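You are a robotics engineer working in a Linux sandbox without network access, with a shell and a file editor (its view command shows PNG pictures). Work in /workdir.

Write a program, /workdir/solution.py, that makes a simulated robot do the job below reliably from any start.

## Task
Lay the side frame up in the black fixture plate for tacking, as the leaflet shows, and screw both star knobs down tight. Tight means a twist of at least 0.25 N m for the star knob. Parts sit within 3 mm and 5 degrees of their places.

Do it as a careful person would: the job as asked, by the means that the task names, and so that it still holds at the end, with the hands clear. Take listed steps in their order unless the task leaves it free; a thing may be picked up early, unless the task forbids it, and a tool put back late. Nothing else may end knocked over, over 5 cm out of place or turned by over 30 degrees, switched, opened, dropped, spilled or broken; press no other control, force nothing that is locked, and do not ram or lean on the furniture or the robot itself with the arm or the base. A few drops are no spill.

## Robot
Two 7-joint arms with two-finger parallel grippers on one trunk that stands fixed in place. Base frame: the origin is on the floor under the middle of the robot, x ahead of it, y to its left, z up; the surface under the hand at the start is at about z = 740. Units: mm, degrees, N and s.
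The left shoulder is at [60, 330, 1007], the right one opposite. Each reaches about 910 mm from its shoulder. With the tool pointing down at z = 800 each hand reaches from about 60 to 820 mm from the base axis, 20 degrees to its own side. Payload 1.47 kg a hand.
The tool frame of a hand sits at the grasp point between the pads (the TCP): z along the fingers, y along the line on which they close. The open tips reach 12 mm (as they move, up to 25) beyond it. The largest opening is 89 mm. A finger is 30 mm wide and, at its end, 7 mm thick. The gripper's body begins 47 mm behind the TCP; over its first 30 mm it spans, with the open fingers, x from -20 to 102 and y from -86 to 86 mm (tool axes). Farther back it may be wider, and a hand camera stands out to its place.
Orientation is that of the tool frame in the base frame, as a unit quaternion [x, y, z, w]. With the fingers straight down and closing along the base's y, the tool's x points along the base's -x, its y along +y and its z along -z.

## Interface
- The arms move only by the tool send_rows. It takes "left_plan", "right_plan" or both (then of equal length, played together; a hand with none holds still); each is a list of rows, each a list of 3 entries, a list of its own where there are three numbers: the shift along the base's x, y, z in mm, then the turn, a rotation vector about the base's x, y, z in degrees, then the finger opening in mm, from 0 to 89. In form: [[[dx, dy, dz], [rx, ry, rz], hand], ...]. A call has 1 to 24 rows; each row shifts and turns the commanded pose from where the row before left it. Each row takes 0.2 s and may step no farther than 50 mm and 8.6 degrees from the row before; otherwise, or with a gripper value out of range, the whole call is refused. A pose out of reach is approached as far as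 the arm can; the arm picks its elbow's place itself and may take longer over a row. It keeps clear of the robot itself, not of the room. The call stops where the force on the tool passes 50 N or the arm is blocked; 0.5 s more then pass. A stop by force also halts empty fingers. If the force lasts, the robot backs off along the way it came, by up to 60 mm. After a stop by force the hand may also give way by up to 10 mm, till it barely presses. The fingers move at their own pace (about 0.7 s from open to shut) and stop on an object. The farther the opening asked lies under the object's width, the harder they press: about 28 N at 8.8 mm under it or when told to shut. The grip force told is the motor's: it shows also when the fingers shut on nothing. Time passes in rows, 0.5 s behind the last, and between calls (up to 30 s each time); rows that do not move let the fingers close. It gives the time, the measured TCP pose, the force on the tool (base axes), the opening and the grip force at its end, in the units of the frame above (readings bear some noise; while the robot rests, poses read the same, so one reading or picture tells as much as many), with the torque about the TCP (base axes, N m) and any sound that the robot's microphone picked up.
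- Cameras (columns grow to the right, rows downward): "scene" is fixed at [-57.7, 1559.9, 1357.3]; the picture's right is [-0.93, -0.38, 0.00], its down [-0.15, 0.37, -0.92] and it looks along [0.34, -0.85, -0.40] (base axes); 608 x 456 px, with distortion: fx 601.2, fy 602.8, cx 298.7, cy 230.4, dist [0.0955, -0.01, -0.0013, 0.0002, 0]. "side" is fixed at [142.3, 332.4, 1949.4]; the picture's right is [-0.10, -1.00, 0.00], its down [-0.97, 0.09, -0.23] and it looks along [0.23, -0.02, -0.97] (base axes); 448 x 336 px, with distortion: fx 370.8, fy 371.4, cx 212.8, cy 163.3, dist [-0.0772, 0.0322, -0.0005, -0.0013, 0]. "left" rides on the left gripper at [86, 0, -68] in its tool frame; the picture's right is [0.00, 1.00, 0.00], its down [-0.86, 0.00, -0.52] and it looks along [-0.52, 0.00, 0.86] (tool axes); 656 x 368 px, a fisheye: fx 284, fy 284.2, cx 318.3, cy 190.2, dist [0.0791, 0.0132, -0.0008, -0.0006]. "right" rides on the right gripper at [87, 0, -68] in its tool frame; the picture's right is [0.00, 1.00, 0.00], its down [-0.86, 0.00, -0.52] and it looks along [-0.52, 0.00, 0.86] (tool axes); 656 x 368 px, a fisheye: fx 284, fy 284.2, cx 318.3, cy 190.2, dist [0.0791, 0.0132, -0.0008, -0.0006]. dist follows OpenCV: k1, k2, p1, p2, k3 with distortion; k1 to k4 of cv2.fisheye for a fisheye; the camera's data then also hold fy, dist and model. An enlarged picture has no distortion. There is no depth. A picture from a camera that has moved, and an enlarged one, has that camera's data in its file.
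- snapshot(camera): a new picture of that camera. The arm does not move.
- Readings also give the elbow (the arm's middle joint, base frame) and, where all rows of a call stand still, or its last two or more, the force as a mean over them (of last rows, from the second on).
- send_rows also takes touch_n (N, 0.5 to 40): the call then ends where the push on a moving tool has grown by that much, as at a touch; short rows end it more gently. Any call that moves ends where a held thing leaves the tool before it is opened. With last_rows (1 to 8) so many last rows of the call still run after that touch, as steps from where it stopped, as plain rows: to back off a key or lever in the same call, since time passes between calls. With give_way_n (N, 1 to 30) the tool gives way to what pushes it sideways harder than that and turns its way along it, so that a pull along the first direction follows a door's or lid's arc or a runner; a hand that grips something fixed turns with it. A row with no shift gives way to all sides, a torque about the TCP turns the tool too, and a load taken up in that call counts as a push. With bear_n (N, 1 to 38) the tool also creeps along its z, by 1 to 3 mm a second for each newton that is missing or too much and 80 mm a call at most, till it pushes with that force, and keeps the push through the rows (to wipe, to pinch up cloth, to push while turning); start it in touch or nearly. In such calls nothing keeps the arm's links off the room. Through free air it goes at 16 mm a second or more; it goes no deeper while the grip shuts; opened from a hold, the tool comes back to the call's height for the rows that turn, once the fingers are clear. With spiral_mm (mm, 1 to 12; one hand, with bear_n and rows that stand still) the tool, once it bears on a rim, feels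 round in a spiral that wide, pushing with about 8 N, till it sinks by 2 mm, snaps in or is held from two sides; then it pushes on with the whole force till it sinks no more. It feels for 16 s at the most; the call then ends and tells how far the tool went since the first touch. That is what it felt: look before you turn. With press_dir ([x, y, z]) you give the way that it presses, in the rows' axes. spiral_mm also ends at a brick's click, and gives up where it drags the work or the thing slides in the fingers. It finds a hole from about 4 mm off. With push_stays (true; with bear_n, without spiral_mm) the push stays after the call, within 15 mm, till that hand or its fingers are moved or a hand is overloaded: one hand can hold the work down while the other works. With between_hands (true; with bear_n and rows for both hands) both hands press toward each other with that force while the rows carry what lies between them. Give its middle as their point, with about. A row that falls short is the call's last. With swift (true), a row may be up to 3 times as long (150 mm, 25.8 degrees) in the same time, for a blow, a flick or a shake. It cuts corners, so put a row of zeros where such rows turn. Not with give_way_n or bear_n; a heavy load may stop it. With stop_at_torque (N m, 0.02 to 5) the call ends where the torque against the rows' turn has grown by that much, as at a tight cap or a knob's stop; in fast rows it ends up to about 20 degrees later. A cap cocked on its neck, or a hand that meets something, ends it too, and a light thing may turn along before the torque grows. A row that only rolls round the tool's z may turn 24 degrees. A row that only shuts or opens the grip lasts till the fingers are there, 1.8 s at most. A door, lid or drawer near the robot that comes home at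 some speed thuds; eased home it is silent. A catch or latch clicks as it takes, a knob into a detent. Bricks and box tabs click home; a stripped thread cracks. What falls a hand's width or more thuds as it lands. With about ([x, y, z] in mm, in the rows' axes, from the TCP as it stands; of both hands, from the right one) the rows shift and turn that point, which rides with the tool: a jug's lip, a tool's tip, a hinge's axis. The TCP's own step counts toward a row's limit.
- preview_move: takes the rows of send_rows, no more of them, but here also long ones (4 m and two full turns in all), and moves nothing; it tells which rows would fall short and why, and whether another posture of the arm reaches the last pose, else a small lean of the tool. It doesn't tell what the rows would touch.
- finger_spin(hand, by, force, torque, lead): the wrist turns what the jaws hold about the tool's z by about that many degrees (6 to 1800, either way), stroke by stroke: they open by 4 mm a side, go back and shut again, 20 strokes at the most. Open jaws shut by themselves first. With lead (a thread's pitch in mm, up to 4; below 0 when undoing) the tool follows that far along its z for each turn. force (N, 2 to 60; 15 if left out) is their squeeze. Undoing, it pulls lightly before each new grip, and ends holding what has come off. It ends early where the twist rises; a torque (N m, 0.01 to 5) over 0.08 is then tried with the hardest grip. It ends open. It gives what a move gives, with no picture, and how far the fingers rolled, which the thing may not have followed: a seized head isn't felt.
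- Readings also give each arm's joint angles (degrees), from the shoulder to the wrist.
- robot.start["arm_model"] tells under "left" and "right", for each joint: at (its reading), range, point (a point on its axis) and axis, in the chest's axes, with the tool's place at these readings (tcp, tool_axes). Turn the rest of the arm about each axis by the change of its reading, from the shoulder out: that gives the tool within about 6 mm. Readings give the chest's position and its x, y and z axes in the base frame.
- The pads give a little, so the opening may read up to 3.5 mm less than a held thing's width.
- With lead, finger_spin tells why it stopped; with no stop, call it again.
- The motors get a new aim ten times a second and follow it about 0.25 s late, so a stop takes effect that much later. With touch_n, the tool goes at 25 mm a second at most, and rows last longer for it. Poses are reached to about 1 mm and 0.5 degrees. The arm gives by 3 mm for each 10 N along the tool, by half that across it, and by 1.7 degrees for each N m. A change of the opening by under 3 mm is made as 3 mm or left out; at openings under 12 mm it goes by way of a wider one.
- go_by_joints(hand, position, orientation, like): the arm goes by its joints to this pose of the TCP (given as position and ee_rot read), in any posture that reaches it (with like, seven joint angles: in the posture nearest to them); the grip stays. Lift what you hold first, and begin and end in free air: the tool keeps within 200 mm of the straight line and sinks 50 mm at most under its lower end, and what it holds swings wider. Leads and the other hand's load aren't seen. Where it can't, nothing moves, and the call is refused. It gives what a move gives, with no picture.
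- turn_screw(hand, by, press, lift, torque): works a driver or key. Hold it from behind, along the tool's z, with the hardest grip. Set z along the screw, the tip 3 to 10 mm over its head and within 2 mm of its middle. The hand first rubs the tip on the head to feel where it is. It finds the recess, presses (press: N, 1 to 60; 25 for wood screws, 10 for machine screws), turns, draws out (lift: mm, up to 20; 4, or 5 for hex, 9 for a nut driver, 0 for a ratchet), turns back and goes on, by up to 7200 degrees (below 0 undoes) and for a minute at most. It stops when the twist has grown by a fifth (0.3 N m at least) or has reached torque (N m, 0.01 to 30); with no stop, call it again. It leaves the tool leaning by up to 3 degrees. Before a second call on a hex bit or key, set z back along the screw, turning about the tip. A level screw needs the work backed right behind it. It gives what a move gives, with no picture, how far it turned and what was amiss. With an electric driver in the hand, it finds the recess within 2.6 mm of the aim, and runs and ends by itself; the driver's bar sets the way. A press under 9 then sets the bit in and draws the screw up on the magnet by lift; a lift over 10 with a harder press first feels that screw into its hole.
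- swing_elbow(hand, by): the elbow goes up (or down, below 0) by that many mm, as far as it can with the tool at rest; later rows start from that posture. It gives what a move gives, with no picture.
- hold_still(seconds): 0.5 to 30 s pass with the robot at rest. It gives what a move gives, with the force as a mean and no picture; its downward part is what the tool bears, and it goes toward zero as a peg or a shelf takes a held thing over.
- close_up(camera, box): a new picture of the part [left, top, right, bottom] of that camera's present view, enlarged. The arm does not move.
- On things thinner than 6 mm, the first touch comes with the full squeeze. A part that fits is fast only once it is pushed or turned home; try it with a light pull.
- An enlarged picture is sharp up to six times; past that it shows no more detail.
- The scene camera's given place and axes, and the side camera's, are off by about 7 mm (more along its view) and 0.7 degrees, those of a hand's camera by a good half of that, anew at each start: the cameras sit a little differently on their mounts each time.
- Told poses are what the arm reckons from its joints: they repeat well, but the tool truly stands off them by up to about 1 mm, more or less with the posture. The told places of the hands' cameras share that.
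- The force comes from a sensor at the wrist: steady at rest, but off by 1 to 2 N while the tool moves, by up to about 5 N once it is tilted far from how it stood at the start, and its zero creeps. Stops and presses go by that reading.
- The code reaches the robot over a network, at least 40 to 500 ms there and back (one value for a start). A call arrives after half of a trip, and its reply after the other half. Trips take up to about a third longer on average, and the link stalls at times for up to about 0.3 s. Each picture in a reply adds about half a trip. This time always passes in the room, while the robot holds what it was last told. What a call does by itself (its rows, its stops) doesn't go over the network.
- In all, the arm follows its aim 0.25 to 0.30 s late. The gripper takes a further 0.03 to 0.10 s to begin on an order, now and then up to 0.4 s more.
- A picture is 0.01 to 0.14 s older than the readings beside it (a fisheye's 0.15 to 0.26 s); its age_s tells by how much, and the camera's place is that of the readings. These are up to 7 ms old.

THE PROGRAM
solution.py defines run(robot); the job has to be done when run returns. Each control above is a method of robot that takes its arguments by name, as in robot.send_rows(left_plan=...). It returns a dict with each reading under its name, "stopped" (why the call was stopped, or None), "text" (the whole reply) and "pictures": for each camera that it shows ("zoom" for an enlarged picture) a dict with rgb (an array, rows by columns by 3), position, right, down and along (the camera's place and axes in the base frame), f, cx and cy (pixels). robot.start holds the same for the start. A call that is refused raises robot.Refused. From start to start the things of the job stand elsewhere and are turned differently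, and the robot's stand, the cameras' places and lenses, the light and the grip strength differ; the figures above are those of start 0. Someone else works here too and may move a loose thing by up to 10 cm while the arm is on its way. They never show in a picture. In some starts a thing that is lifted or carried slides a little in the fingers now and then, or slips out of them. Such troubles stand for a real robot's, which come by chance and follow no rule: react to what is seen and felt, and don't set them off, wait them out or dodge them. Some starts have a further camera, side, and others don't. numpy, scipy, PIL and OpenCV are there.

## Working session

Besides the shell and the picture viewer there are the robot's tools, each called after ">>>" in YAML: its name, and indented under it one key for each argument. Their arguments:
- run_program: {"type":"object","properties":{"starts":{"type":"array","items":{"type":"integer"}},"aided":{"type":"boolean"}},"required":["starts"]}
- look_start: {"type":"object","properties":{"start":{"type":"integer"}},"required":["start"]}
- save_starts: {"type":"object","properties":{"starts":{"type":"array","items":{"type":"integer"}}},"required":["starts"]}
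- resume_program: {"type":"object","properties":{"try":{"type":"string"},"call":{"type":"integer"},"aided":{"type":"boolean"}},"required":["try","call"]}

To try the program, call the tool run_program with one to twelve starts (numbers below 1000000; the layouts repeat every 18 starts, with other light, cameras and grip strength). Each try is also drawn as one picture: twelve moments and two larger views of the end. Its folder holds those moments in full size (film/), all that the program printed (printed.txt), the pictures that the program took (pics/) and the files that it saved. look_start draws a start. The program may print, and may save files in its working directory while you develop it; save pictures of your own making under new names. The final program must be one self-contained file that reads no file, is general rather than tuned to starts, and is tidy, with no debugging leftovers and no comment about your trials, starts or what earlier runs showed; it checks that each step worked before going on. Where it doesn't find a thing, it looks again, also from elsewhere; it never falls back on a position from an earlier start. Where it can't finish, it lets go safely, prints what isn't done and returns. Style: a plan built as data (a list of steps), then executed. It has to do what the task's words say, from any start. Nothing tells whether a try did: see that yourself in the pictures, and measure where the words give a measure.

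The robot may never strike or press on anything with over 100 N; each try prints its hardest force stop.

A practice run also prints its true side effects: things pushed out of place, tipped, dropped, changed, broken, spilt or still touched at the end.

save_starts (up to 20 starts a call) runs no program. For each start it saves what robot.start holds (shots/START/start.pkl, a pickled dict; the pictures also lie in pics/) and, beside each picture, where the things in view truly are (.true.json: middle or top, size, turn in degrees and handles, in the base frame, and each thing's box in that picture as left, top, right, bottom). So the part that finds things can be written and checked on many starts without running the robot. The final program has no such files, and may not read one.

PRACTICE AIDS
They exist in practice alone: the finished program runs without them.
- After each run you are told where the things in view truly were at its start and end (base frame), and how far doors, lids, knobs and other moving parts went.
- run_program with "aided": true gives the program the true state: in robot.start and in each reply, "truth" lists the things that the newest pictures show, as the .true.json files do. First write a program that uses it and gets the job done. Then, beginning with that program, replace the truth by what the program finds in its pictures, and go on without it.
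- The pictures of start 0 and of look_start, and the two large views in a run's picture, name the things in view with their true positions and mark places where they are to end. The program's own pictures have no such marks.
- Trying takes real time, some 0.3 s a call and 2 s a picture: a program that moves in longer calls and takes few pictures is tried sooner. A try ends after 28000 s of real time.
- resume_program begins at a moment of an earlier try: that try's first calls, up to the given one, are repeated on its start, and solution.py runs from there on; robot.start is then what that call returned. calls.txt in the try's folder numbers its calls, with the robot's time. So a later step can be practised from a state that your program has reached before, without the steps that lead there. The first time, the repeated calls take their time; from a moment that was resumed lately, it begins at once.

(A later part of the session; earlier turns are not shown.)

```bash
cd /workdir && cat src/f_tipped.py src/g_bench.py; cat t59.py; cat src/z_debug.py
```

```text
# ---------------------------------------------------------------- parts that have fallen

def strangeness(view, things, outline, colour):
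    """How much each pixel looks like an unknown thing of this colour; NaN where that cannot be told."""
    unsure, other, bench = range(3)
    expected = np.full(view.clear.shape, unsure, np.uint8)
    view.paint(expected, np.c_[outline, np.full(len(outline), BENCH)], bench)
    solids = [pair for thing in things for pair in zip(thing.solids, thing.shape.tints)]
    for solid, tint in sorted(solids, key=lambda pair: pair[0][:, 2].max()):
        view.paint(expected, solid, unsure)
        if tint not in (colour, "any"):
            view.paint(expected, solid[solid[:, 2] > solid[:, 2].max() - 3], other)
    expected = cv2.erode(expected, np.ones((7, 7), np.uint8))
    off_green = (1 - view.mask("green")) * (1 if colour == "dark" else 0.7 * view.mask("lit"))
    mask = np.maximum(view.mask(colour), off_green * (expected == bench))
    return np.where((expected != unsure) & (view.clear > 0), mask, np.nan).astype(np.float32)


def blurred(mask, size):
    known = ~np.isnan(mask)
    total, weight = (cv2.GaussianBlur(image, (0, 0), size) for image in (np.nan_to_num(mask), np.float32(known)))
    return np.where(known, total / np.maximum(weight, 0.5), np.nan)


def look_up(view, image, points):
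    column, row = np.moveaxis(np.clip(view.project(points) + 0.5, 0, len(image) - 1).astype(int), -1, 0)
    return image[row, column]


def strange_points(views, masks, relief, centre, reach):
    """Points just above the known things round the centre, and how strange all the views find them."""
    steps = np.arange(-reach, reach, 4.0)
    points = np.array(np.meshgrid(centre[0] + steps, centre[1] + steps, np.arange(5, 50, 10.0))).reshape(3, -1).T
    points[:, 2] += relief.height(points)
    values = np.array([look_up(view, blurred(mask, 3), points) for view, mask in zip(views, masks)])
    return points, np.nansum(values, axis=0) / np.maximum(np.sum(values >= 0, axis=0), 0.7 * len(views))


def outline_match(views, masks, shape, poses, depth):
    """For each pose, how much of its lines the pictures bear out at this depth, and how long they are."""
    points, stretches, fronts, backs = np.moveaxis(shape.lines, 1, 0)
    borne, length = np.zeros((2, len(poses)))
    for view, mask in zip(views, masks):
        p, e, rays = shape.drawing(apply_each(inverse(poses), view.pose[None, :3, 3])[:, 0])
        normals = np.cross(stretches[e], rays)
        outward = depth * unit(normals) * np.sign(np.sum(normals * (fronts + backs)[e], axis=1, keepdims=True))
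        sides = apply_each(poses[p], np.stack([points[e] - outward, points[e] + outward], axis=1))
        image = np.dstack([blurred(mask, 0.6 * depth * view.scale(poses[0])), view.tone, view.clear])
        values = look_up(view, image, sides)
        step, weight = values[:, 0] - values[:, 1], np.linalg.norm(normals, axis=1) * values[:, :, 4].min(axis=1)
        contrast = 1 - 30 / (30 + np.linalg.norm(step[:, 1:4], axis=1))
        parting = np.where(shape.owners[e] < 0, 0.6 * contrast, np.nan_to_num(step[:, 0]))
        borne += np.bincount(p, (parting + contrast) / 2 * weight, len(poses))
        length += np.bincount(p, weight, len(poses))
    return borne, length


def fit_any_pose(views, masks, shape, relief, centre):
    """The pose in which a thing of this shape best explains the masks, and how sure that is (0 to 1).

    Random poses through the strange points are bred on, with ever smaller changes. A pose
    counts for less if the thing would sag to some side before it met a support.
    """
    random, middle = np.random.default_rng(), frame(*shape.middle)
    body = random.permutation(shape.points)[:150]
    arms = np.linalg.norm(np.cross(np.eye(3)[:, None], body - shape.middle), axis=2).max(axis=1)

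    def judged(poses, depth):
        points = apply_each(poses, body)
        gaps = points[..., 2] - relief.height(points) + 1
        lifts = np.maximum(-gaps.min(axis=1), 0)
        sides = (points - apply_each(poses, shape.middle[None]))[..., :2] @ disc(1, count=8).T > -4
        sag = np.where(sides, gaps[..., None], 100).min(axis=1).max(axis=1) + lifts
        poses[:, 2, 3] += lifts
        borne, length = outline_match(views, masks, shape, poses, depth)
        return borne * (1 - 0.3 * ramp(sag, 2 + depth, 15 + 4 * depth)) - length * 0.3 / max(depth / 2, 1)

    seeds, strange = strange_points(views, masks, relief, centre, arms.max() + 40)
    weights = strange.astype(float) ** 6 + 1e-12
    poses = np.tile(np.eye(4), (20000, 1, 1))
    poses[:, :3, :3] = Rotation.from_quat(random.normal(size=(len(poses), 4))).as_matrix()
    heights = np.ptp(apply_each(poses, shape.corners)[..., 2], axis=1)
    poses = poses[np.argsort(heights - random.exponential(25, len(poses)))[:4000]]
    poses[:, :3, 3] = (random.choice(seeds, len(poses), p=weights / weights.sum())
                       - apply_each(poses, random.choice(body, (len(poses), 1)))[:, 0])
    poses = poses[np.argsort(-judged(poses, 5))[:24]]
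    for depth in np.geomspace(6, 0.9, 30):
        changes = random.normal(size=(len(poses) * 40, 6)) * depth * np.r_[1.5, 1.5, 1.5, np.degrees(2 / arms)]
        changes *= random.random(changes.shape) < 0.5
        changes[::40] = 0
        brood = np.repeat(poses, 40, axis=0) @ middle @ nudge(changes) @ inverse(middle)
        scores = judged(brood, depth).reshape(-1, 40)
        best = np.argsort(-scores.max(axis=1))[:max(6, len(poses) - 1)]
        poses = brood[40 * best + scores.argmax(axis=1)[best]]
    borne, length = outline_match(views, masks, shape, poses[:1], 1.5)
    return shape.rolled(poses[0], shape.rolls), borne[0] / max(length[0], 1)


# ---------------------------------------------------------------- the bench

class Bench:
    """What is known to stand where."""

    def __init__(self, hands):
        self.fixed = [Thing(COLUMN, frame(*hand.chain.shoulder[:2], BENCH)) for hand in hands]
        self.loose = []
        self.leads = []    # points near which a missing part was last known to be
        self.refuted = []  # things that a closer look did not bear out
        self.outline = None

    def relief(self, without=(), adding=()):
        return Relief([thing for thing in (*self.fixed, *self.loose, *adding) if thing not in without], self.outline)

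    def map_outline(self, views, plate):
        """The bench's top is the green that reaches up to the plate."""
        chart = Chart([100, -800], [1100, 1100], 4)
        green = ndimage.binary_opening(chart.picture(views, "green", BENCH) > 0.6, iterations=3)
        labels, _ = ndimage.label(chart.paint(green.astype(np.uint8), apply(plate, 1.4 * PLATE.corners), 1))
        top = np.argwhere(green & (labels == np.argmax(np.bincount(labels[green]))))
        self.outline = cv2.convexHull((chart.low + chart.step * top).astype(np.float32))[:, 0]

    def forget(self, thing):
        self.fixed, self.loose = ([other for other in things if other is not thing]
                                  for things in (self.fixed, self.loose))

    def lose(self, thing):
        """Forgets a thing, so that it is looked for anew from where it was."""
        self.forget(thing)
        self.leads.append(apply(thing.pose, thing.shape.middle))

    def strike_off(self, views):
        """Forgets the loose things that ought to be in plain view, but are not there; tells whether it did."""
        count = len(self.loose)
        for thing in self.loose:
            plain = [view for view in views if unit(view.pose[:3, 3] - thing.pose[:3, 3])[2] > 0.8
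                     and support([view], thing.shape.edges, thing.pose)[1] > 0.55 and not thing.tipped]
            if plain and all(confirm(view, thing, 5) is None for view in plain):
                self.lose(thing)
        return len(self.loose) < count

    def thing_at(self, views, shape, pose):
        """The thing that the views show at this pose; if it was refuted there before, it cannot lie flat."""
        if shape.holes and not shows_holes(views, shape, pose):
            pose = shape.rolled(pose, (90, -90))
        flat = frame(*pose[:2, 3], BENCH, heading(pose))
        is_flat = np.linalg.norm(apply(pose, shape.corners) - apply(flat, shape.corners), axis=1).max() < 4
        is_refuted = any(thing.shape is shape and apart(thing.pose, flat) < 5 for thing in self.refuted)
        return Thing(shape, flat) if is_flat and not is_refuted else Thing(shape, pose, tipped=True)

    def find(self, views, shape, count):
        """Up to count things of this shape, not yet known, that stand freely on the bench."""
        chart = Chart(self.outline.min(axis=0) - 60, self.outline.max(axis=0) + 60, 2)
        taken = [solid for thing in self.fixed + self.loose for solid in thing.solids]
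        peaks = [pose for _, pose in candidates(views, shape, chart, taken) if within(self.outline, pose[:3, 3]) > -15]
        results = [examine(views, shape, pose) for pose in peaks[:count + 6]]
        found = []
        for sureness, pose in sorted(results, key=lambda result: -result[0]):
            if sureness > 0.55 and len(found) < count:
                if np.mean(self.relief(adding=found).height(apply(pose, shape.outline[:, 0])) > BENCH + 2) < 0.1:
                    found.append(self.thing_at(views, shape, pose))
        return found

    def masks(self, views, shape):
        return [strangeness(view, self.fixed + self.loose, self.outline, shape.tints[0]) for view in views]

    def strange_spot(self, views, shape, centre, but):
        """Where the views most plainly show something unknown of the shape's colour, or None."""
        points, strange = strange_points(views, self.masks(views, shape), self.relief(), centre, 300)
        strange -= np.linalg.norm(points[:, :2] - centre[:2], axis=1) / 1500
        for spot in but:
            strange[np.linalg.norm(points[:, :2] - spot[:2], axis=1) < 45] = 0
        return points[np.argmax(strange)] if strange.max() > 0.45 else None

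    def find_fallen(self, views, shape, spot):
        """The thing of this shape that lies about the spot in any pose, or None."""
        masks, relief = self.masks(views, shape), self.relief()
        results = [fit_any_pose(views, masks, shape, relief, spot) for _ in range(2)]
        pose, sureness = max(results, key=lambda result: result[1])
        leaflet = Relief([thing for thing in self.fixed if thing.shape is LEAFLET], self.outline)
        is_printed = leaflet.height(apply(pose, shape.middle)) > BENCH
        return None if sureness < 0.35 or is_printed else self.thing_at(views, shape, pose)
# variants of the fallen-part fit on recorded cases
exec(open('/workdir/dev.py').read())
from multiprocessing import Pool
SH={v.name:v for v in list(globals().values()) if isinstance(v,Shape)}
def loadall(path):
    out=[]
    with open(path,'rb') as f:
        while True:
            try: out.append(pickle.load(f))
            except Exception: return out
def cover(view, things):
    heights = np.zeros(view.clear.shape, np.float32)
    solids = [s for t in things for s in t.solids if t.shape not in (LEAFLET, COLUMN)]
    for solid in sorted(solids, key=lambda s: s[:, 2].max()):
        view.paint(heights, solid[solid[:, 2] > solid[:, 2].max() - 3], float(solid[:, 2].max()))
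    return heights
MODE = {}
def outline_match(views, masks, shape, poses, depth):
    points, stretches, fronts, backs = np.moveaxis(shape.lines, 1, 0)
    borne, length, full = np.zeros((3, len(poses)))
    for view, mask in zip(views, masks):
        p, e, rays = shape.drawing(apply_each(inverse(poses), view.pose[None, :3, 3])[:, 0])
        normals = np.cross(stretches[e], rays)
        outward = depth * unit(normals) * np.sign(np.sum(normals * (fronts + backs)[e], axis=1, keepdims=True))
        sides = apply_each(poses[p], np.stack([points[e] - outward, points[e] + outward], axis=1))
        key = (id(mask), depth)
        image = np.dstack([blurred(mask, 0.6 * depth * view.scale(poses[0])), view.tone, view.clear, view.cover])
        values = look_up(view, image, sides)
        step, weight = values[:, 0] - values[:, 1], np.linalg.norm(normals, axis=1) * values[:, :, 4].min(axis=1)
        full += np.bincount(p, weight, len(poses))
        if MODE['occ']: weight = weight * (values[:, 0, 5] < sides[:, 0, 2] + 4)
        contrast = 1 - 30 / (30 + np.linalg.norm(step[:, 1:4], axis=1))
        if MODE['edge']: contrast = contrast * (1 - MODE['edge'] * (abs(step[:, 5]) > 2))
        parting = np.where(shape.owners[e] < 0, 0.6 * contrast, np.nan_to_num(step[:, 0]))
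        borne += np.bincount(p, (parting + contrast) / 2 * weight, len(poses))
        length += np.bincount(p, weight, len(poses))
    return borne, np.maximum(length, MODE['floor'] * full)
def prepare(run, k):
    V=load(run); name,nums,spot,things,outline,pose,s,tr=loadall(f'runs/{run}/fallen.pkl')[k]
    views=[mk(V[n]) for n in nums]; T=[Thing(SH[a],p) for a,p in things]; shape=SH[name]
    for v in views: v.cover = cover(v, T)
    masks=[strangeness(v,T,outline,shape.tints[0]) for v in views]
    return views, masks, shape, T, outline, spot, pose, s
def sheet(views, masks, shape, poses, path):
    rows=[np.hstack([draw(v,[(shape.lines,p)],1 if shape.radius>40 else 1.5,400 if shape.radius>40 else 240) for v in views]) for p in poses]
    cv2.imwrite(path,np.vstack(rows))
def case(a):
    run, k, modes = a
    views, masks, shape, T, outline, spot, pose, s = prepare(run, k)
    out=[f'{run} {k} {shape.name} was {apply(pose,shape.middle).round()} {pose[:3,2].round(1)} {s:.2f}']; poses=[pose]
    for m in modes:
        MODE.update(m)
        relief=Relief([t for t in T if not (m.get('low') and t.shape in (BAR, COLLAR, KNOB) and t.pose[2,3] > BENCH + 50)],outline)
        p,s=fit_any_pose(views,masks,shape,relief,spot); poses.append(p)
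        out.append(f'     {list(m.values())} {apply(p,shape.middle).round()} {p[:3,2].round(1)} {s:.2f}')
    sheet(views, masks, shape, poses, f'tmp/f_{run}_{k}.png')
    print('\n'.join(out),flush=True)
if __name__=='__main__':
    modes=eval(sys.argv[1])
    cases=[(c.split(':')[0],int(c.split(':')[1]),modes) for c in sys.argv[2:]]
    with Pool(2) as p: p.map(case,cases,1)


# ---- development hooks (not part of the final program)
import pickle as _pk, traceback as _tb, os as _os
np.set_printoptions(precision=2, suppress=True, linewidth=200)
_log = open("trace.txt", "w", buffering=1)
_views = open("views.pkl", "wb")
_state = {"t": 0, "n": 0, "calls": 0}
def dbg(*a): print(f"[{_state['t']:.0f}|{_state['calls']}]", *a, file=_log)
def _p(p): return np.round(np.r_[p[:3, 3], heading(p), lean(p)], 1)
_note = Hand.note
def _n(h, r):
    _state["t"] = r.get("t", 0); _state["calls"] += 1; _state["text"] = r.get("text", "")
    try: return _note(h, r)
    finally: dbg("    .", h.side[0], _p(h.pose), "J", np.round(h.joints).astype(int), "F", r[h.side + "_wrist_force"], "M", r[h.side + "_moment"], "gap", h.gap, (r.get("stopped") or "")[:90], *([f"SOUND {r[k]}" for k in r if "sound" in k and r[k]]))
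Hand.note = _n
_drive = Hand.drive
def _d(h, poses):
    try: _drive(h, poses)
    except Trouble as e:
        dbg("DRIVE", e, "goal", _p(poses[-1]), "n", len(poses), h.chain.solve(poses[-1])); raise
Hand.drive = _d
_send = Hand.send
def _s(h, poses, **o):
    r = _send(h, poses, **o)
    if not r and "bear_n" not in o and distance(h.pose, poses[-1]) >= 5: dbg("SHORT", _p(poses[-1]), len(poses), repr(_state["text"][-200:]))
    return r
Hand.send = _s
_vi = View.__init__
def _v(v, picture, tool, opening, mount):
    _vi(v, picture, tool, opening, mount); _state["calls"] += 1
    p = dict(picture); p["rgb"] = None; p["call"] = _state["calls"] - 2
    p["rgb"] = cv2.imencode(".png", picture["rgb"])[1]
    v.number = _state["n"]; _state["n"] += 1
    _pk.dump((p, tool, opening, mount), _views); _views.flush(); dbg("VIEW", v.number)
View.__init__ = _v
def _wrap(cls, name, before=None, after=None):
    f = getattr(cls, name)
    def g(*a, **k):
        x = before(*a, **k) if before else None
        r = f(*a, **k)
        if after: after(x, r, *a, **k)
        return r
    setattr(cls, name, staticmethod(g) if isinstance(cls.__dict__[name], staticmethod) else g)
def _six(m): return np.r_[m[:3, 3], turn_of(m)]
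_fits = open("fits.pkl", "wb")
_fit = fit
def fit(views, edges, pose, spread, about=None):
    r = _fit(views, edges, pose, spread)
    who = _tb.extract_stack(limit=3)[-2].name
    if who == "confirm": who = _tb.extract_stack(limit=4)[-3].name
    if who in ("refit", "measure_slide", "sight"):
        a = pose if about is None else about
        name = [k for k, v in globals().items() if isinstance(v, Shape) and v.edges is edges][0]
        dbg("FIT", who, name, "view", views[0].number, "d", _six(inverse(a) @ r @ inverse(pose) @ a), "sup", np.array(support(views, edges, r)))
        _pk.dump((who, name, views[0].number, pose, r, spread, about), _fits); _fits.flush()
    return r
_wrap(Job, "attempt", lambda j, s: s is not _state.get("last") and (dbg("STEP", s), _state.update(last=s)))
_ti = Trouble.__init__
def _t(e, m, *a): Exception.__init__(e, m); dbg("TROUBLE", m)
Trouble.__init__ = _t
def _m(j, r): dbg("MOVE", r.thing.shape.name, r.hand.side, "direct" if r.step else "ASIDE", round(r.cost, 1), "pick", _p(r.thing.pose @ r.reach), r.opening, "put", _p(r.seat @ r.grip), r.release)
_wrap(Job, "pick", _m)
_wrap(Job, "drag", lambda j, r: dbg("DRAG", r.thing.shape.name, r.hand.side, _p(r.thing.pose), "to", _p(r.seat), "tool", _p(r.thing.pose @ r.reach)))
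_wrap(Hand, "lower", None, lambda x, r, h, seat: dbg("LOWER", h.part.shape.name, r, "off", _six(inverse(seat) @ h.pose @ h.held)))
_wrap(Hand, "screw_down", lambda *a: _state["calls"], lambda x, r, h, f, t: dbg("SCREW", _state["calls"] - x, h.pose[2, 3] - f))
def _state_dump(j):
    dbg("SURVEY", [_p(p) for p in j.plates.values()], [h.mount for h in j.hands], {s.name: n for s, n in j.missing().items()})
    _pk.dump(dict(fixed=[(t.shape.name, t.pose) for t in j.bench.fixed], loose=[(t.shape.name, t.pose) for t in j.bench.loose], outline=j.bench.outline,
                  plates=list(j.plates.values()), mounts=[h.mount for h in j.hands], start={k: v for k, v in j.left.robot.start.items() if k != "pictures"}), open("bench.pkl", "wb"))
_wrap(Scout, "survey", None, lambda x, r, j: _state_dump(j))
_scores = []
_examine = examine
def examine(*a):
    r = _examine(*a); _scores.append(round(float(r[0]), 2)); return r
_wrap(Bench, "find", lambda *a: _scores.clear(), lambda x, r, b, v, s, *a: dbg("FIND", s.name, [tuple(np.round(_p(t.pose)[[0, 1, 3]]).tolist()) for t in r], sorted(_scores)[::-1][:6]))
_wrap(Bench, "strike_off", lambda b, v: list(b.loose), lambda x, r, b, v: [dbg("STRUCK", t.shape.name, _p(t.pose)) for t in x if t not in b.loose])
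def _truth(r):
    tr = r.get("truth")
    if isinstance(tr, dict): tr = tr.get("things", tr)
    return tr
_look = Hand.look
class _Spy:
    def __init__(s, r): s.__dict__["r"] = r
    def __getattr__(s, n):
        f = getattr(s.r, n)
        if n != "close_up": return f
        def g(**k):
            r = f(**k); _state["truth"] = _truth(r); return r
        return g
_fallen = open("fallen.pkl", "wb")
_any = fit_any_pose
def _ff(b, views, shape, spot): _state["things"] = [(t.shape.name, t.pose) for t in b.fixed + b.loose]; _state["outline"] = b.outline
_wrap(Bench, "find_fallen", _ff)
def fit_any_pose(views, masks, shape, relief, centre):
    pose, s = _any(views, masks, shape, relief, centre)
    mid = apply(pose, shape.middle); tr = _state.get("truth") or []
    t = min(tr, key=lambda t: np.linalg.norm(np.array(t["centre"]) - mid), default={})
    dbg("ANY", shape.name, [v.number for v in views], "spot", centre, "sure", round(s, 2), "mid", mid, "z", pose[:3, 2], "truth", t.get("name"), t.get("centre"), t.get("tilt"))
    _pk.dump((shape.name, [v.number for v in views], centre, _state["things"], _state["outline"], pose, s, tr), _fallen); _fallen.flush()
    return pose, s
DROP = {}
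DROP2 = 0
_lower = Hand.lower
def _lw(h, seat):
    key = ("seat", _state.get("step"))
    if key not in _dropped:
        _dropped.add(key)
        if _rng.random() < DROP2:
            name = h.part.shape.name; h.send([raised(h.pose, _rng.uniform(0, 12)) @ frame(*_rng.normal(size=2) * 0.7)]); h.release(h.part.width + 8)
            dbg("INJECTED at seat", name, _p(h.pose))
            raise Lost(f"the {name} was dropped over its seat for a test", h.pose)
    return _lower(h, seat)
Hand.lower = _lw
TUBE_OFF = 0
KNOB_OFF = 0
PIN_OFF = 0
def _off(j, h, seat):
    key = ("off", _state.get("step"))
    if h.part is KNOBS and KNOB_OFF and key not in _dropped:
        _dropped.add(key); h.held = h.held @ frame(yaw=_rng.uniform(0, 360)) @ frame(KNOB_OFF); h.held[:3, :3] = DOWN[:3, :3]; dbg("OFFSET knob", h.held[:3, 3])
    if h.part is PINS and PIN_OFF and key not in _dropped:
        _dropped.add(key); d = np.array([_rng.choice([-1, 1]) * _rng.uniform(1.5, 4), _rng.normal() * 0.8, 0]) * (_rng.random() < 0.7); s = _rng.uniform(13, 22) * (_rng.random() < 0.5)
        h.held = h.held @ frame(d[0], d[1], s); dbg("OFFSET pin", d, s)
    if h.part is TUBES and TUBE_OFF:
        d = TUBE_OFF * _rng.choice([-1, 1]); h.held = h.held @ frame(-d); dbg("OFFSET", d * seat[0, 0])
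_wrap(Job, "put", _off)
_wrap(Hand, "is_fast", lambda h: h.pose[2, 3], lambda x, r, h: dbg("FAST", r, round(h.pose[2, 3] - x, 1)))
_wrap(Hand, "bearing_side", None, lambda x, r, h: dbg("BEARS", r))
_wrap(Bench, "strange_spot", None, lambda x, r, b, v, s, c, but: dbg("SPOT", s.name, [w.number for w in v], r))
_rng = np.random.default_rng()
_dropped = set()
_drive2 = Hand.drive
def _dd(h, poses):
    key = _state.get("step")
    if h.part and len(poses) > 6 and key not in _dropped and "travel" in [f.name for f in _tb.extract_stack(limit=3)]:
        _dropped.add(key)
        if _rng.random() < DROP.get(h.part.shape.name, 0):
            legs = zip([h.pose] + poses, poses); poses = [p for a, b in legs for p in h.line(a, b)]
            n = int(_rng.integers(1, len(poses))); name = h.part.shape.name
            if n > 8: _drive2(h, poses[:n - 8]); poses = poses[n - 8:]; n = 8
            seq = poses[:n + 2]; w = h.part.width
            rows = [[(b[:3, 3] - a[:3, 3]).tolist(), turn_of(b @ inverse(a)).tolist(), float(h.opening if k < n - 2 else w + 8)] for k, (a, b) in enumerate(zip([h.pose] + seq, seq))]
            h.part = None; h.opening = w + 8
            h.note(h.robot.send_rows(**{h.side + "_plan": rows}))
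            dbg("INJECTED", name, _p(h.pose))
            raise Lost(f"the {name} was dropped for a test", h.pose)
    _drive2(h, poses)
Hand.drive = _dd
_wrap(Job, "attempt", lambda j, s: _state.update(step=s))
_run = run
def run(robot):
    try: _run(_Spy(robot))
    except Exception:
        dbg(_tb.format_exc()); print("CRASH", _tb.format_exc()[-400:])
_wrap(Hand, "weigh", None, lambda x, r, h, tare: dbg("WEIGH", round((h.moment - tare) @ h.pose[:3, 1], 2)))
_wrap(Hand, "is_tight", None, lambda x, r, h, tare: dbg("TIGHT", r, round(h.moment[2] - tare[2], 2)))
_wrap(Hand, "is_caught", None, lambda x, r, h: dbg("CAUGHT", r))
RAILDROP = 0
_drive3 = Hand.drive
def _rd(h, poses):
    key = ("rail", _state.get("step"))
    if RAILDROP and h.part is RAILS and len(poses) > 4 and key not in _dropped and _tb.extract_stack(limit=2)[0].name == "travel":
        _dropped.add(key)
        if _rng.random() > RAILDROP: return _drive3(h, poses)
        _dropped.add(key[1])
        n = int(_rng.integers(1, len(poses))); _drive3(h, poses[:n]); level = h.pose
        roll = _rng.choice([-1, 1]) * _rng.uniform(25, 50)
        try:
            if roll: _drive3(h, [raised(level, 12), raised(level, 25) @ frame(roll=roll)])
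        except Lost: raise
        except Trouble: pass
        h.release(80); h.send([h.pose] * 3); where = h.pose
        _drive3(h, [raised(level, 70)])
        dbg("INJECTED rail", roll, _p(where))
        raise Lost("the rail was dropped for a test", where)
    _drive3(h, poses)
Hand.drive = _rd
UPTO = 0
FLIP = 0
_sh = shows_holes
def shows_holes(*a):
    _state["flips"] = _state.get("flips", 0) + 1
    return _state["flips"] > FLIP and _sh(*a)
if UPTO:
    _wrap(Job, "carry_out", lambda j: setattr(j, "to_do", PLAN[:UPTO]))
_wrap(Bench, "thing_at", None, lambda x, r, b, v, s, p: r.tipped and dbg("TIPPED", s.name, _p(r.pose), "z", r.pose[:3, 2], [w.number for w in v]))

_wrap(Job, "take_back", None, lambda x, r, j, kinds, near: dbg("TAKE_BACK", len(kinds), r and j.to_do[0]))
CELL = {}
_put = Job.put
def _cell(j, h, seat):
    name = h.part.shape.name
    if name in CELL:
        x, y = CELL.pop(name); y *= np.sign((inverse(j.plates[h]) @ seat)[1, 3])
        spot = frame(*(j.plates[h] @ frame(x, y))[:2, 3], seat[2, 3] + 30, heading(seat))
        h.travel(h.holding_at(spot), j.bench.relief()); h.release(h.part.width + 12); h.send([h.pose] * 3)
        dbg("INJECTED into cell", name, _p(h.pose))
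        raise Lost(f"the {name} was dropped into the frame for a test", h.pose)
    return _put(j, h, seat)
Job.put = _cell
```

```bash
cd /workdir && cat src/a_geom.py src/b_parts.py; cat shim.py; diff src/i_job.py tmp/src_v10/i_job.py
```

```text
"""Lays the side frame up in the fixture plate and screws both star knobs down.

The hand cameras are calibrated on the plate and survey the bench. Then the steps
of PLAN are carried out: each part is looked at closely, gripped, felt home and
checked by eye, and each knob is turned till its twist reads tight. A part that
cannot be taken to its place directly is first set down elsewhere; one that has
been moved or has fallen is searched for, and the frame is taken apart again as
far as is needed to get it back. Units: mm, degrees, N.
"""
from collections import Counter
from contextlib import suppress
from dataclasses import dataclass, replace
from functools import cached_property, lru_cache
from itertools import islice, product, takewhile

import cv2
import numpy as np
from scipy import ndimage
from scipy.optimize import least_squares
from scipy.spatial import ConvexHull
from scipy.spatial.transform import Rotation

BENCH = 740.0
THREAD_PITCH = 1.5
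TIGHT = 0.38  # N m; the task asks for 0.25


class Trouble(Exception):
    """A step did not work; it may be tried again."""


class Lost(Trouble):
    """A part is not where it was thought to be, but probably near that pose."""

    def __init__(self, message, where):
        super().__init__(message)
        self.where = where[:3, 3]


# ---------------------------------------------------------------- geometry

def frame(x=0.0, y=0.0, z=0.0, yaw=0.0, pitch=0.0, roll=0.0):
    """A 4 x 4 pose: turned about x, then y, then z, then shifted."""
    pose = np.eye(4)
    if yaw or pitch or roll:
        pose[:3, :3] = Rotation.from_euler("ZYX", [yaw, pitch, roll], degrees=True).as_matrix()
    pose[:3, 3] = x, y, z
    return pose


def nudge(six):
    """The pose given by a shift and a rotation vector, or a pose for each of many."""
    pose = np.tile(np.eye(4), (*six.shape[:-1], 1, 1))
    pose[..., :3, :3] = Rotation.from_rotvec(six[..., 3:], degrees=True).as_matrix()
    pose[..., :3, 3] = six[..., :3]
    return pose


def unit(vectors):
    return vectors / np.maximum(np.linalg.norm(vectors, axis=-1, keepdims=True), 1e-9)


def turn_of(matrix):
    return Rotation.from_matrix(matrix[:3, :3]).as_rotvec(degrees=True)


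def apply(pose, points):
    return np.asarray(points, float) @ pose[:3, :3].T + pose[:3, 3]


def apply_each(poses, points):
    return points @ np.swapaxes(poses[:, :3, :3], 1, 2) + poses[:, None, :3, 3]


def raised(pose, height):
    return frame(z=height) @ pose


def between(start, goal, share):
    step = inverse(start) @ goal
    return start @ nudge(share * np.r_[step[:3, 3], turn_of(step)])


def heading(pose):
    """The turn about the vertical, read from the pose's y axis."""
    return np.degrees(np.arctan2(-pose[0, 1], pose[1, 1]))


def lean(pose):
    """The angle between the pose's z axis and the vertical, up or down."""
    return np.degrees(np.arccos(min(1.0, abs(pose[2, 2]))))


def wrap(angle, period=360.0):
    return (angle + period / 2) % period - period / 2


def apart(a, b):
    """The level distance between two poses."""
    return np.linalg.norm(a[:2, 3] - b[:2, 3])


def within(outline, point):
    """How far the point lies inside the outline."""
    return cv2.pointPolygonTest(outline.astype(np.float32), (float(point[0]), float(point[1])), True)


def distance(a, b):
    """How far two poses differ, with a degree counted as two millimetres."""
    return np.linalg.norm(np.r_[a[:3, 3] - b[:3, 3], 2 * turn_of(inverse(a) @ b)])


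inverse = np.linalg.inv
UP = np.array([0, 0, 1.0])
DOWN = frame(pitch=180)


def pointing_down(x, y, z, yaw, tilt=0.0):
    """A tool pose; a positive tilt lifts the camera and turns its view downward."""
    return frame(x, y, z, yaw) @ DOWN @ frame(pitch=tilt)


# ---------------------------------------------------------------- parts

def oblong(length, width, x=0.0, y=0.0):
    return np.array([[-1, -1], [1, -1], [1, 1], [-1, 1]]) * [length / 2, width / 2] + [x, y]


def disc(radius, x=0.0, y=0.0, count=24):
    """A polygon whose sides touch the circle."""
    angle = np.arange(count) * 2 * np.pi / count
    return radius / np.cos(np.pi / count) * np.c_[np.cos(angle), np.sin(angle)] + [x, y]


def prism(outline, bottom, top):
    return np.array([[x, y, z] for z in (bottom, top) for x, y in outline])


def drum(radius, bottom, top, x=0.0, y=0.0):
    return prism(disc(0.985 * radius, x, y, 12), bottom, top)


def square_tube(length):
    """A 40 mm tube along x, with rounded corners."""
    section = np.array([[20, 17.6], [17.6, 20]])
    section = np.vstack([section @ frame(yaw=yaw)[:2, :2].T for yaw in range(0, 360, 90)])
    return apply(frame(z=20, pitch=90), prism(section, -length / 2, length / 2))


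def edge(a, b, front, back, spacing):
    """Points from a to b, each with its stretch of the edge and two directions.

    A point shows where the camera lies towards just one of these directions.
    """
    count = int(np.clip(np.linalg.norm(b - a) / spacing, 1, 24))
    return [[a + (b - a) * (k + 0.5) / count, (b - a) / count, front, back] for k in range(count)]


def rim(outline, z, side=0, pose=np.eye(4)):
    """The edges of a level outline.

    They show from above (side 0), or only where the wall under them faces the
    camera (1) or is turned away from it (-1).
    """
    corners, rows = np.c_[outline, np.full(len(outline), z)], []
    for a, b in zip(corners, np.roll(corners, -1, axis=0)):
        rows += edge(a, b, side * np.cross(b - a, UP) if side else UP, np.zeros(3), 3)
    return moved(pose, np.array(rows))


def contours(solid):
    """The edges of a prism; they show where they are a part of its silhouette."""
    low, high = np.split(solid, 2)
    axis, rows = unit(high[0] - low[0]), []
    walls = unit(np.cross(np.roll(low, -1, axis=0) - low, axis))
    for k, wall in enumerate(walls):
        rows += edge(low[k - 1], low[k], walls[k - 1], -axis, 7) + edge(high[k - 1], high[k], walls[k - 1], axis, 7)
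        rows += edge(low[k], high[k], walls[k - 1], wall, 7)
    return np.array(rows)


def moved(pose, edges):
    edges = edges @ pose[:3, :3].T
    edges[:, 0] += pose[:3, 3]
    return edges


def in_sight(edges, eyes):
    """Which of the edges show from this eye, or from each of several."""
    front, back = (eyes @ edges[:, k].T > np.sum(edges[:, k] * edges[:, 0], axis=1) for k in (2, 3))
    return front ^ back


@dataclass(eq=False)
class Shape:
    """How a thing looks and what room it takes; its origin lies on what it stands on."""
    name: str
    colour: str
    level: float             # height of the faces that show this colour from above
    faces: list              # their outlines; one that lies inside another is a hole
    edges: list
    solids: list
    period: float = 180.0    # the turn after which it looks the same; 0 if it is round
    rolls: tuple = (0,)      # the same for turns about its x axis
    tints: tuple = ()        # the colours of the solids, where these are other ones
    holes: tuple = ()        # further edges, by which alone its top can be told from its sides

    def __post_init__(self):
        self.outline, self.edges = np.vstack(self.edges), np.vstack([*self.edges, *self.holes])
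        self.ends = self.edges[abs(unit(self.edges[:, 1])[:, 0]) < 0.5] if self.period == 180 else self.edges
        parts = [self.edges] + [contours(solid) for solid in self.solids]
        self.lines = np.vstack(parts)
        self.owners = np.repeat(np.arange(len(parts)) - 1, [len(part) for part in parts])
        self.points = self.lines[self.owners >= 0, 0]
        self.corners = np.vstack(self.solids)
        self.middle = (self.corners.min(axis=0) + self.corners.max(axis=0)) / 2
        self.radius = np.linalg.norm(self.corners[:, :2], axis=1).max()
        self.tints = self.tints or (self.colour,) * len(self.solids)
        self.walls = [np.unique(ConvexHull(solid).equations.round(4), axis=0) for solid in self.solids]

    def rolled(self, pose, rolls):
        """The most upright of the poses that these turns about its own length give."""
        middle = frame(*self.middle)
        return max((pose @ middle @ frame(roll=roll) @ inverse(middle) for roll in rolls), key=lambda new: new[2, 2])

    def drawing(self, eyes):
        """The edges and the silhouette as seen from the eyes: for each line its eye, its number and its ray."""
        eye, number = np.nonzero(in_sight(self.lines, eyes))
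        points, owners = self.lines[number, 0], self.owners[number]
        rays, outer = unit(eyes[eye] - points), np.full(len(eye), True)
        for solid, walls in enumerate(self.walls):
            others = outer & (owners >= 0) & (owners != solid)
            slopes = rays[others] @ walls[:, :3].T + 1e-9
            reach = -(points[others] @ walls[:, :3].T + walls[:, 3]) / slopes
            entry, leaving = np.where(slopes < 0, reach, -np.inf), np.where(slopes > 0, reach, np.inf)
            outer[others] = entry.max(axis=1) > leaving.min(axis=1)
        return eye[outer], number[outer], rays[outer]


@dataclass(eq=False)
class Thing:
    shape: Shape
    pose: np.ndarray
    tipped: bool = False     # it does not stand flat on the bench or the plate
    set_aside: bool = False

    @property
    def solids(self):
        return [apply(self.pose, solid) for solid in self.shape.solids]


SEATS = (140, 0, -140)
STUDS = (62, -62)
CORNERS = ((1, 1), (1, -1), (-1, 1), (-1, -1))
PLATE = Shape(
    "fixture plate", "yellow", 33, [oblong(80, 44, 0, y) for y in SEATS],
    [rim(oblong(230, 380), 25, -1)] + [rim(oblong(80, 41, 0, y), 33) for y in SEATS]
    + [rim(disc(6.25, x, y, 12), 25) for x in (80, -80) for y in range(-140, 141, 70)],
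    [prism(oblong(230, 380), 0, 25)] + [prism(oblong(80, 41, 0, y), 25, 33) for y in SEATS]
    + [prism(oblong(36, 54, 0, y), 25, 45) for y in SEATS]
    + [drum(7, 25, 32, 102 * x, 177 * y) for x, y in CORNERS]
    + [drum(radius, 25, top, 0, y) for y in STUDS for radius, top in ((10, 34), (5, 109))],
    tints=("dark",) + ("yellow",) * 6 + ("metal",) * 8)
RACK = Shape("pin rack", "blue", 20, [oblong(190, 30)], [rim(oblong(190, 30), 20)],
             [prism(oblong(190, 30), 0, 23)])
SHEET = frame(pitch=-61)
LEAFLET = Shape("leaflet", "metal", 8, [oblong(10, 420, 5)], [rim(oblong(297, 420, 148.5), 0, pose=SHEET)],
                [prism(oblong(214 - z / 2.1, 430, 108 + z / 4.2), 0, z + 10) for z in range(0, 270, 10)],
                tints=("any",) * 27)
COLUMN = Shape("arm's column", "metal", 0, [], [rim(disc(52), 0)], [drum(52, 0, 360)])

PIN = Shape("pin", "metal", 26, [disc(11)], [rim(disc(10.75), 25), rim(disc(2.05, count=12), 84)],
            [drum(6, 0, 18), drum(11, 18, 26), drum(5, 26, 84)], 0)
RAIL = Shape("rail", "metal", 40, [oblong(318, 36)], [rim(oblong(317.6, 36.4), 40)],
             [square_tube(320)], rolls=(0, 90, 180, 270), holes=(rim(disc(5.1, 140), 40), rim(disc(5.1, -140), 40)))
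TUBE = Shape("cross tube", "metal", 40, [oblong(117, 36)], [rim(oblong(116.5, 36.4), 40)],
             [square_tube(119)], rolls=(0, 90, 180, 270))
BLANK = np.array([[-28.6, 0], [28.3, -57], [34, -51.3], [34, 51.3], [28.3, 57]])
GUSSET = Shape("gusset", "metal", 3, [BLANK, disc(5.4)],
               [rim(BLANK, 3.8), rim(disc(5.15), 3.8), rim(oblong(3.3, 69.5, 31.85), 22.9)],
               [prism(BLANK, 0, 3), prism(oblong(4, 70, 31.9), 0, 22)], 360)
BAR = Shape("clamp bar", "red", 14, [oblong(190, 22), disc(5.5)],
            [rim(oblong(190, 22), 14), rim(disc(5.5), 14)], [prism(oblong(190, 22), 0, 14)], rolls=(0, 180))
COLLAR = Shape("collar", "yellow", 12, [disc(12.2)],
               [rim(disc(12.1), 12), rim(disc(5.9), 12)], [drum(12.5, 0, 12)], 0, (0, 180))
STAR = disc(1, count=48) * (18.75 + 2.1 * np.cos(np.arange(48) * np.pi / 4))[:, None]
KNOB = Shape("star knob", "yellow", 24, [disc(5)], [rim(disc(5.1), 25), rim(STAR, 23.4, -1), rim(STAR, 13.2, 1)],
             [drum(11, 0, 11), prism(STAR[::2], 11, 23.5), drum(6, 23.5, 24)], 60, tints=("dark", "dark", "yellow"))
# shim.py RUN DONE CELL : debug build that resumes with the first DONE steps in place
import sys, pickle, base64, subprocess
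run, done, cell = sys.argv[1], int(sys.argv[2]), sys.argv[3]
subprocess.run(['./build.sh'])
b = pickle.load(open(f'runs/{run}/bench.pkl', 'rb'))
b['start'] = {k: v for k, v in b['start'].items() if k in ('chest position', 'chest axes', 'arm_model')}
open('solution.py', 'a').write(f'''
import base64 as _b64
_B = _pk.loads(_b64.b64decode({base64.b64encode(pickle.dumps(b))!r}))
CELL = {cell}
_SH = {{v.name: v for v in list(globals().values()) if isinstance(v, Shape)}}
def _survey(j):
    j.bench.fixed = [Thing(_SH[n], p) for n, p in _B["fixed"]]; j.bench.outline = _B["outline"]
    j.plates = dict(zip(j.hands, _B["plates"]))
    for h, m in zip(j.hands, _B["mounts"]): h.mount = m
    j.working = j.left if j.right.pose[1, 3] < -600 else j.right
    for step in PLAN[:{done}]: j.book(step, j.left); j.home.add(step); j.to_do.remove(step)
    j.bench.leads = [p[:3, 3] for n, p in _B["loose"] if _SH[n] in j.missing()]
    j.search(fallen=False); dbg("RESUMED", j.missing())
Scout.survey = _survey
_run3 = run
def run(robot):
    for k, v in _B["start"].items(): robot.start.setdefault(k, v)
    _run3(robot)
''')
167,169d166
<         if thing.set_aside and shape.holes and not shows_holes([view], shape, thing.pose):
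<             self.bench.lose(thing)
<             raise Trouble(f"the {shape.name} lies on its side")
277,279c274,277
<         """What the frame would hem in comes first, then the step's own part."""
<         hemmed_in = self.hemmed_in_later(step)
<         return hemmed_in and self.aside_move(hemmed_in) or self.choose(step, self.loose(step.part))
---
>         """Strays come first, then what the frame would hem in, then the step's own part."""
>         move = self.choose(step, self.strays())
>         hemmed_in = not move and self.hemmed_in_later(step)
>         return move or hemmed_in and self.aside_move(hemmed_in) or self.choose(step, self.loose(step.part))
287,290c285,286
<         self.to_do = PLAN + LOOK_OVER
<         self.placed = {}     # for each step the thing in its place, and the hand that put it there
<         self.home = set()    # the steps whose part was felt to be down, or tight
<         self.undone = set()  # the steps that have been taken back
---
>         self.placed = {}   # for each step the thing in its place, and the hand that put it there
>         self.home = set()  # the steps whose part was felt to be down, or tight
397,431d392
<     def take_back(self, kinds, near):
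<         """The move that takes one of the topmost parts off again, if that is of these kinds and not clamped."""
<         knobs = [step.place for step in self.placed if step.part is KNOBS]
<         steps = [step for step in PLAN if step in self.placed
<                  and not any(step.part is RAILS or apart(step.place, knob) < 1 for knob in knobs)]
<         steps = [step for step in steps if step.part is steps[-1].part and step.part in kinds]
<         for step in sorted(steps, key=lambda step: apart(self.placed[step][0].pose, near)):
<             thing, _ = self.placed[step]
<             thing.tipped = True
<             move = step not in self.undone and self.aside_move(thing)
<             if move and move.part:
<                 del self.placed[step]
<                 self.undone.add(step)
<                 self.home.discard(step)
<                 self.to_do.insert(0, step)
<                 self.bench.lose(thing)
<                 self.bench.loose.append(thing)
<                 return move
<             thing.tipped = False
<         return None
< 
<     def rescue(self, step):
<         """A move towards getting back what has fallen; the frame is taken apart as far as that needs."""
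<         plate, searching = self.plates[self.left], self.bench.leads or not self.loose(step.part)
<         if searching:
<             self.search()
<         strays = self.strays()
<         if not strays:
<             return searching and self.missing() and self.take_back((COLLARS, BARS), plate)
<         move = self.choose(step, strays)
<         is_sunk = np.all(abs(apply(inverse(plate) @ strays[0].pose, strays[0].shape.middle)) < [100, 160, 70])
<         if cost_of(move) > 2 * DRAG and len(strays) == 1 and is_sunk:
<             return self.take_back((COLLARS, BARS, GUSSETS, TUBES, RAILS), strays[0].pose) or move
<         return move
< 
434c395,397
<         move = self.rescue(step) or self.next_move(step)
---
>         if self.bench.leads or not self.loose(step.part):
>             self.search()
>         move = self.next_move(step)
494,513c457,469
<     def attempt(self, step):
<         try:
<             self.free_hand()
<             if step not in self.placed:
<                 self.fetch(step)
<             if step in self.placed and self.check(step):
<                 self.to_do.remove(step)
<         except Trouble as trouble:
<             print(f"{step}: {trouble}")
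<             if isinstance(trouble, Lost):
<                 self.bench.leads.append(trouble.where)
< 
<     def carry_out(self):
<         tries = Counter()
<         while self.to_do:
<             step = self.to_do[0]
<             tries[step] += 1
<             if tries[step] > 20:
<                 raise Trouble(f"too many tries at the {step}")
<             self.attempt(step)
---
>     def carry_out(self, step):
>         for _ in range(20):
>             try:
>                 self.free_hand()
>                 if step not in self.placed:
>                     self.fetch(step)
>                 if step in self.placed and self.check(step):
>                     return
>             except Trouble as trouble:
>                 print(f"{step}: {trouble}")
>                 if isinstance(trouble, Lost):
>                     self.bench.leads.append(trouble.where)
>         raise Trouble(f"too many tries at the {step}")
523c479
<     job = Job(robot)
---
>     job, steps = Job(robot), PLAN + LOOK_OVER
526c482,484
<         job.carry_out()
---
>         while steps:
>             job.carry_out(steps[0])
>             steps = steps[1:]
528c486
<         print(f"Stopped: {trouble}. Not done:", ", ".join(map(str, dict.fromkeys(job.to_do))))
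---
>         print(f"Stopped: {trouble}. Not done:", ", ".join(map(str, dict.fromkeys(steps))))
```

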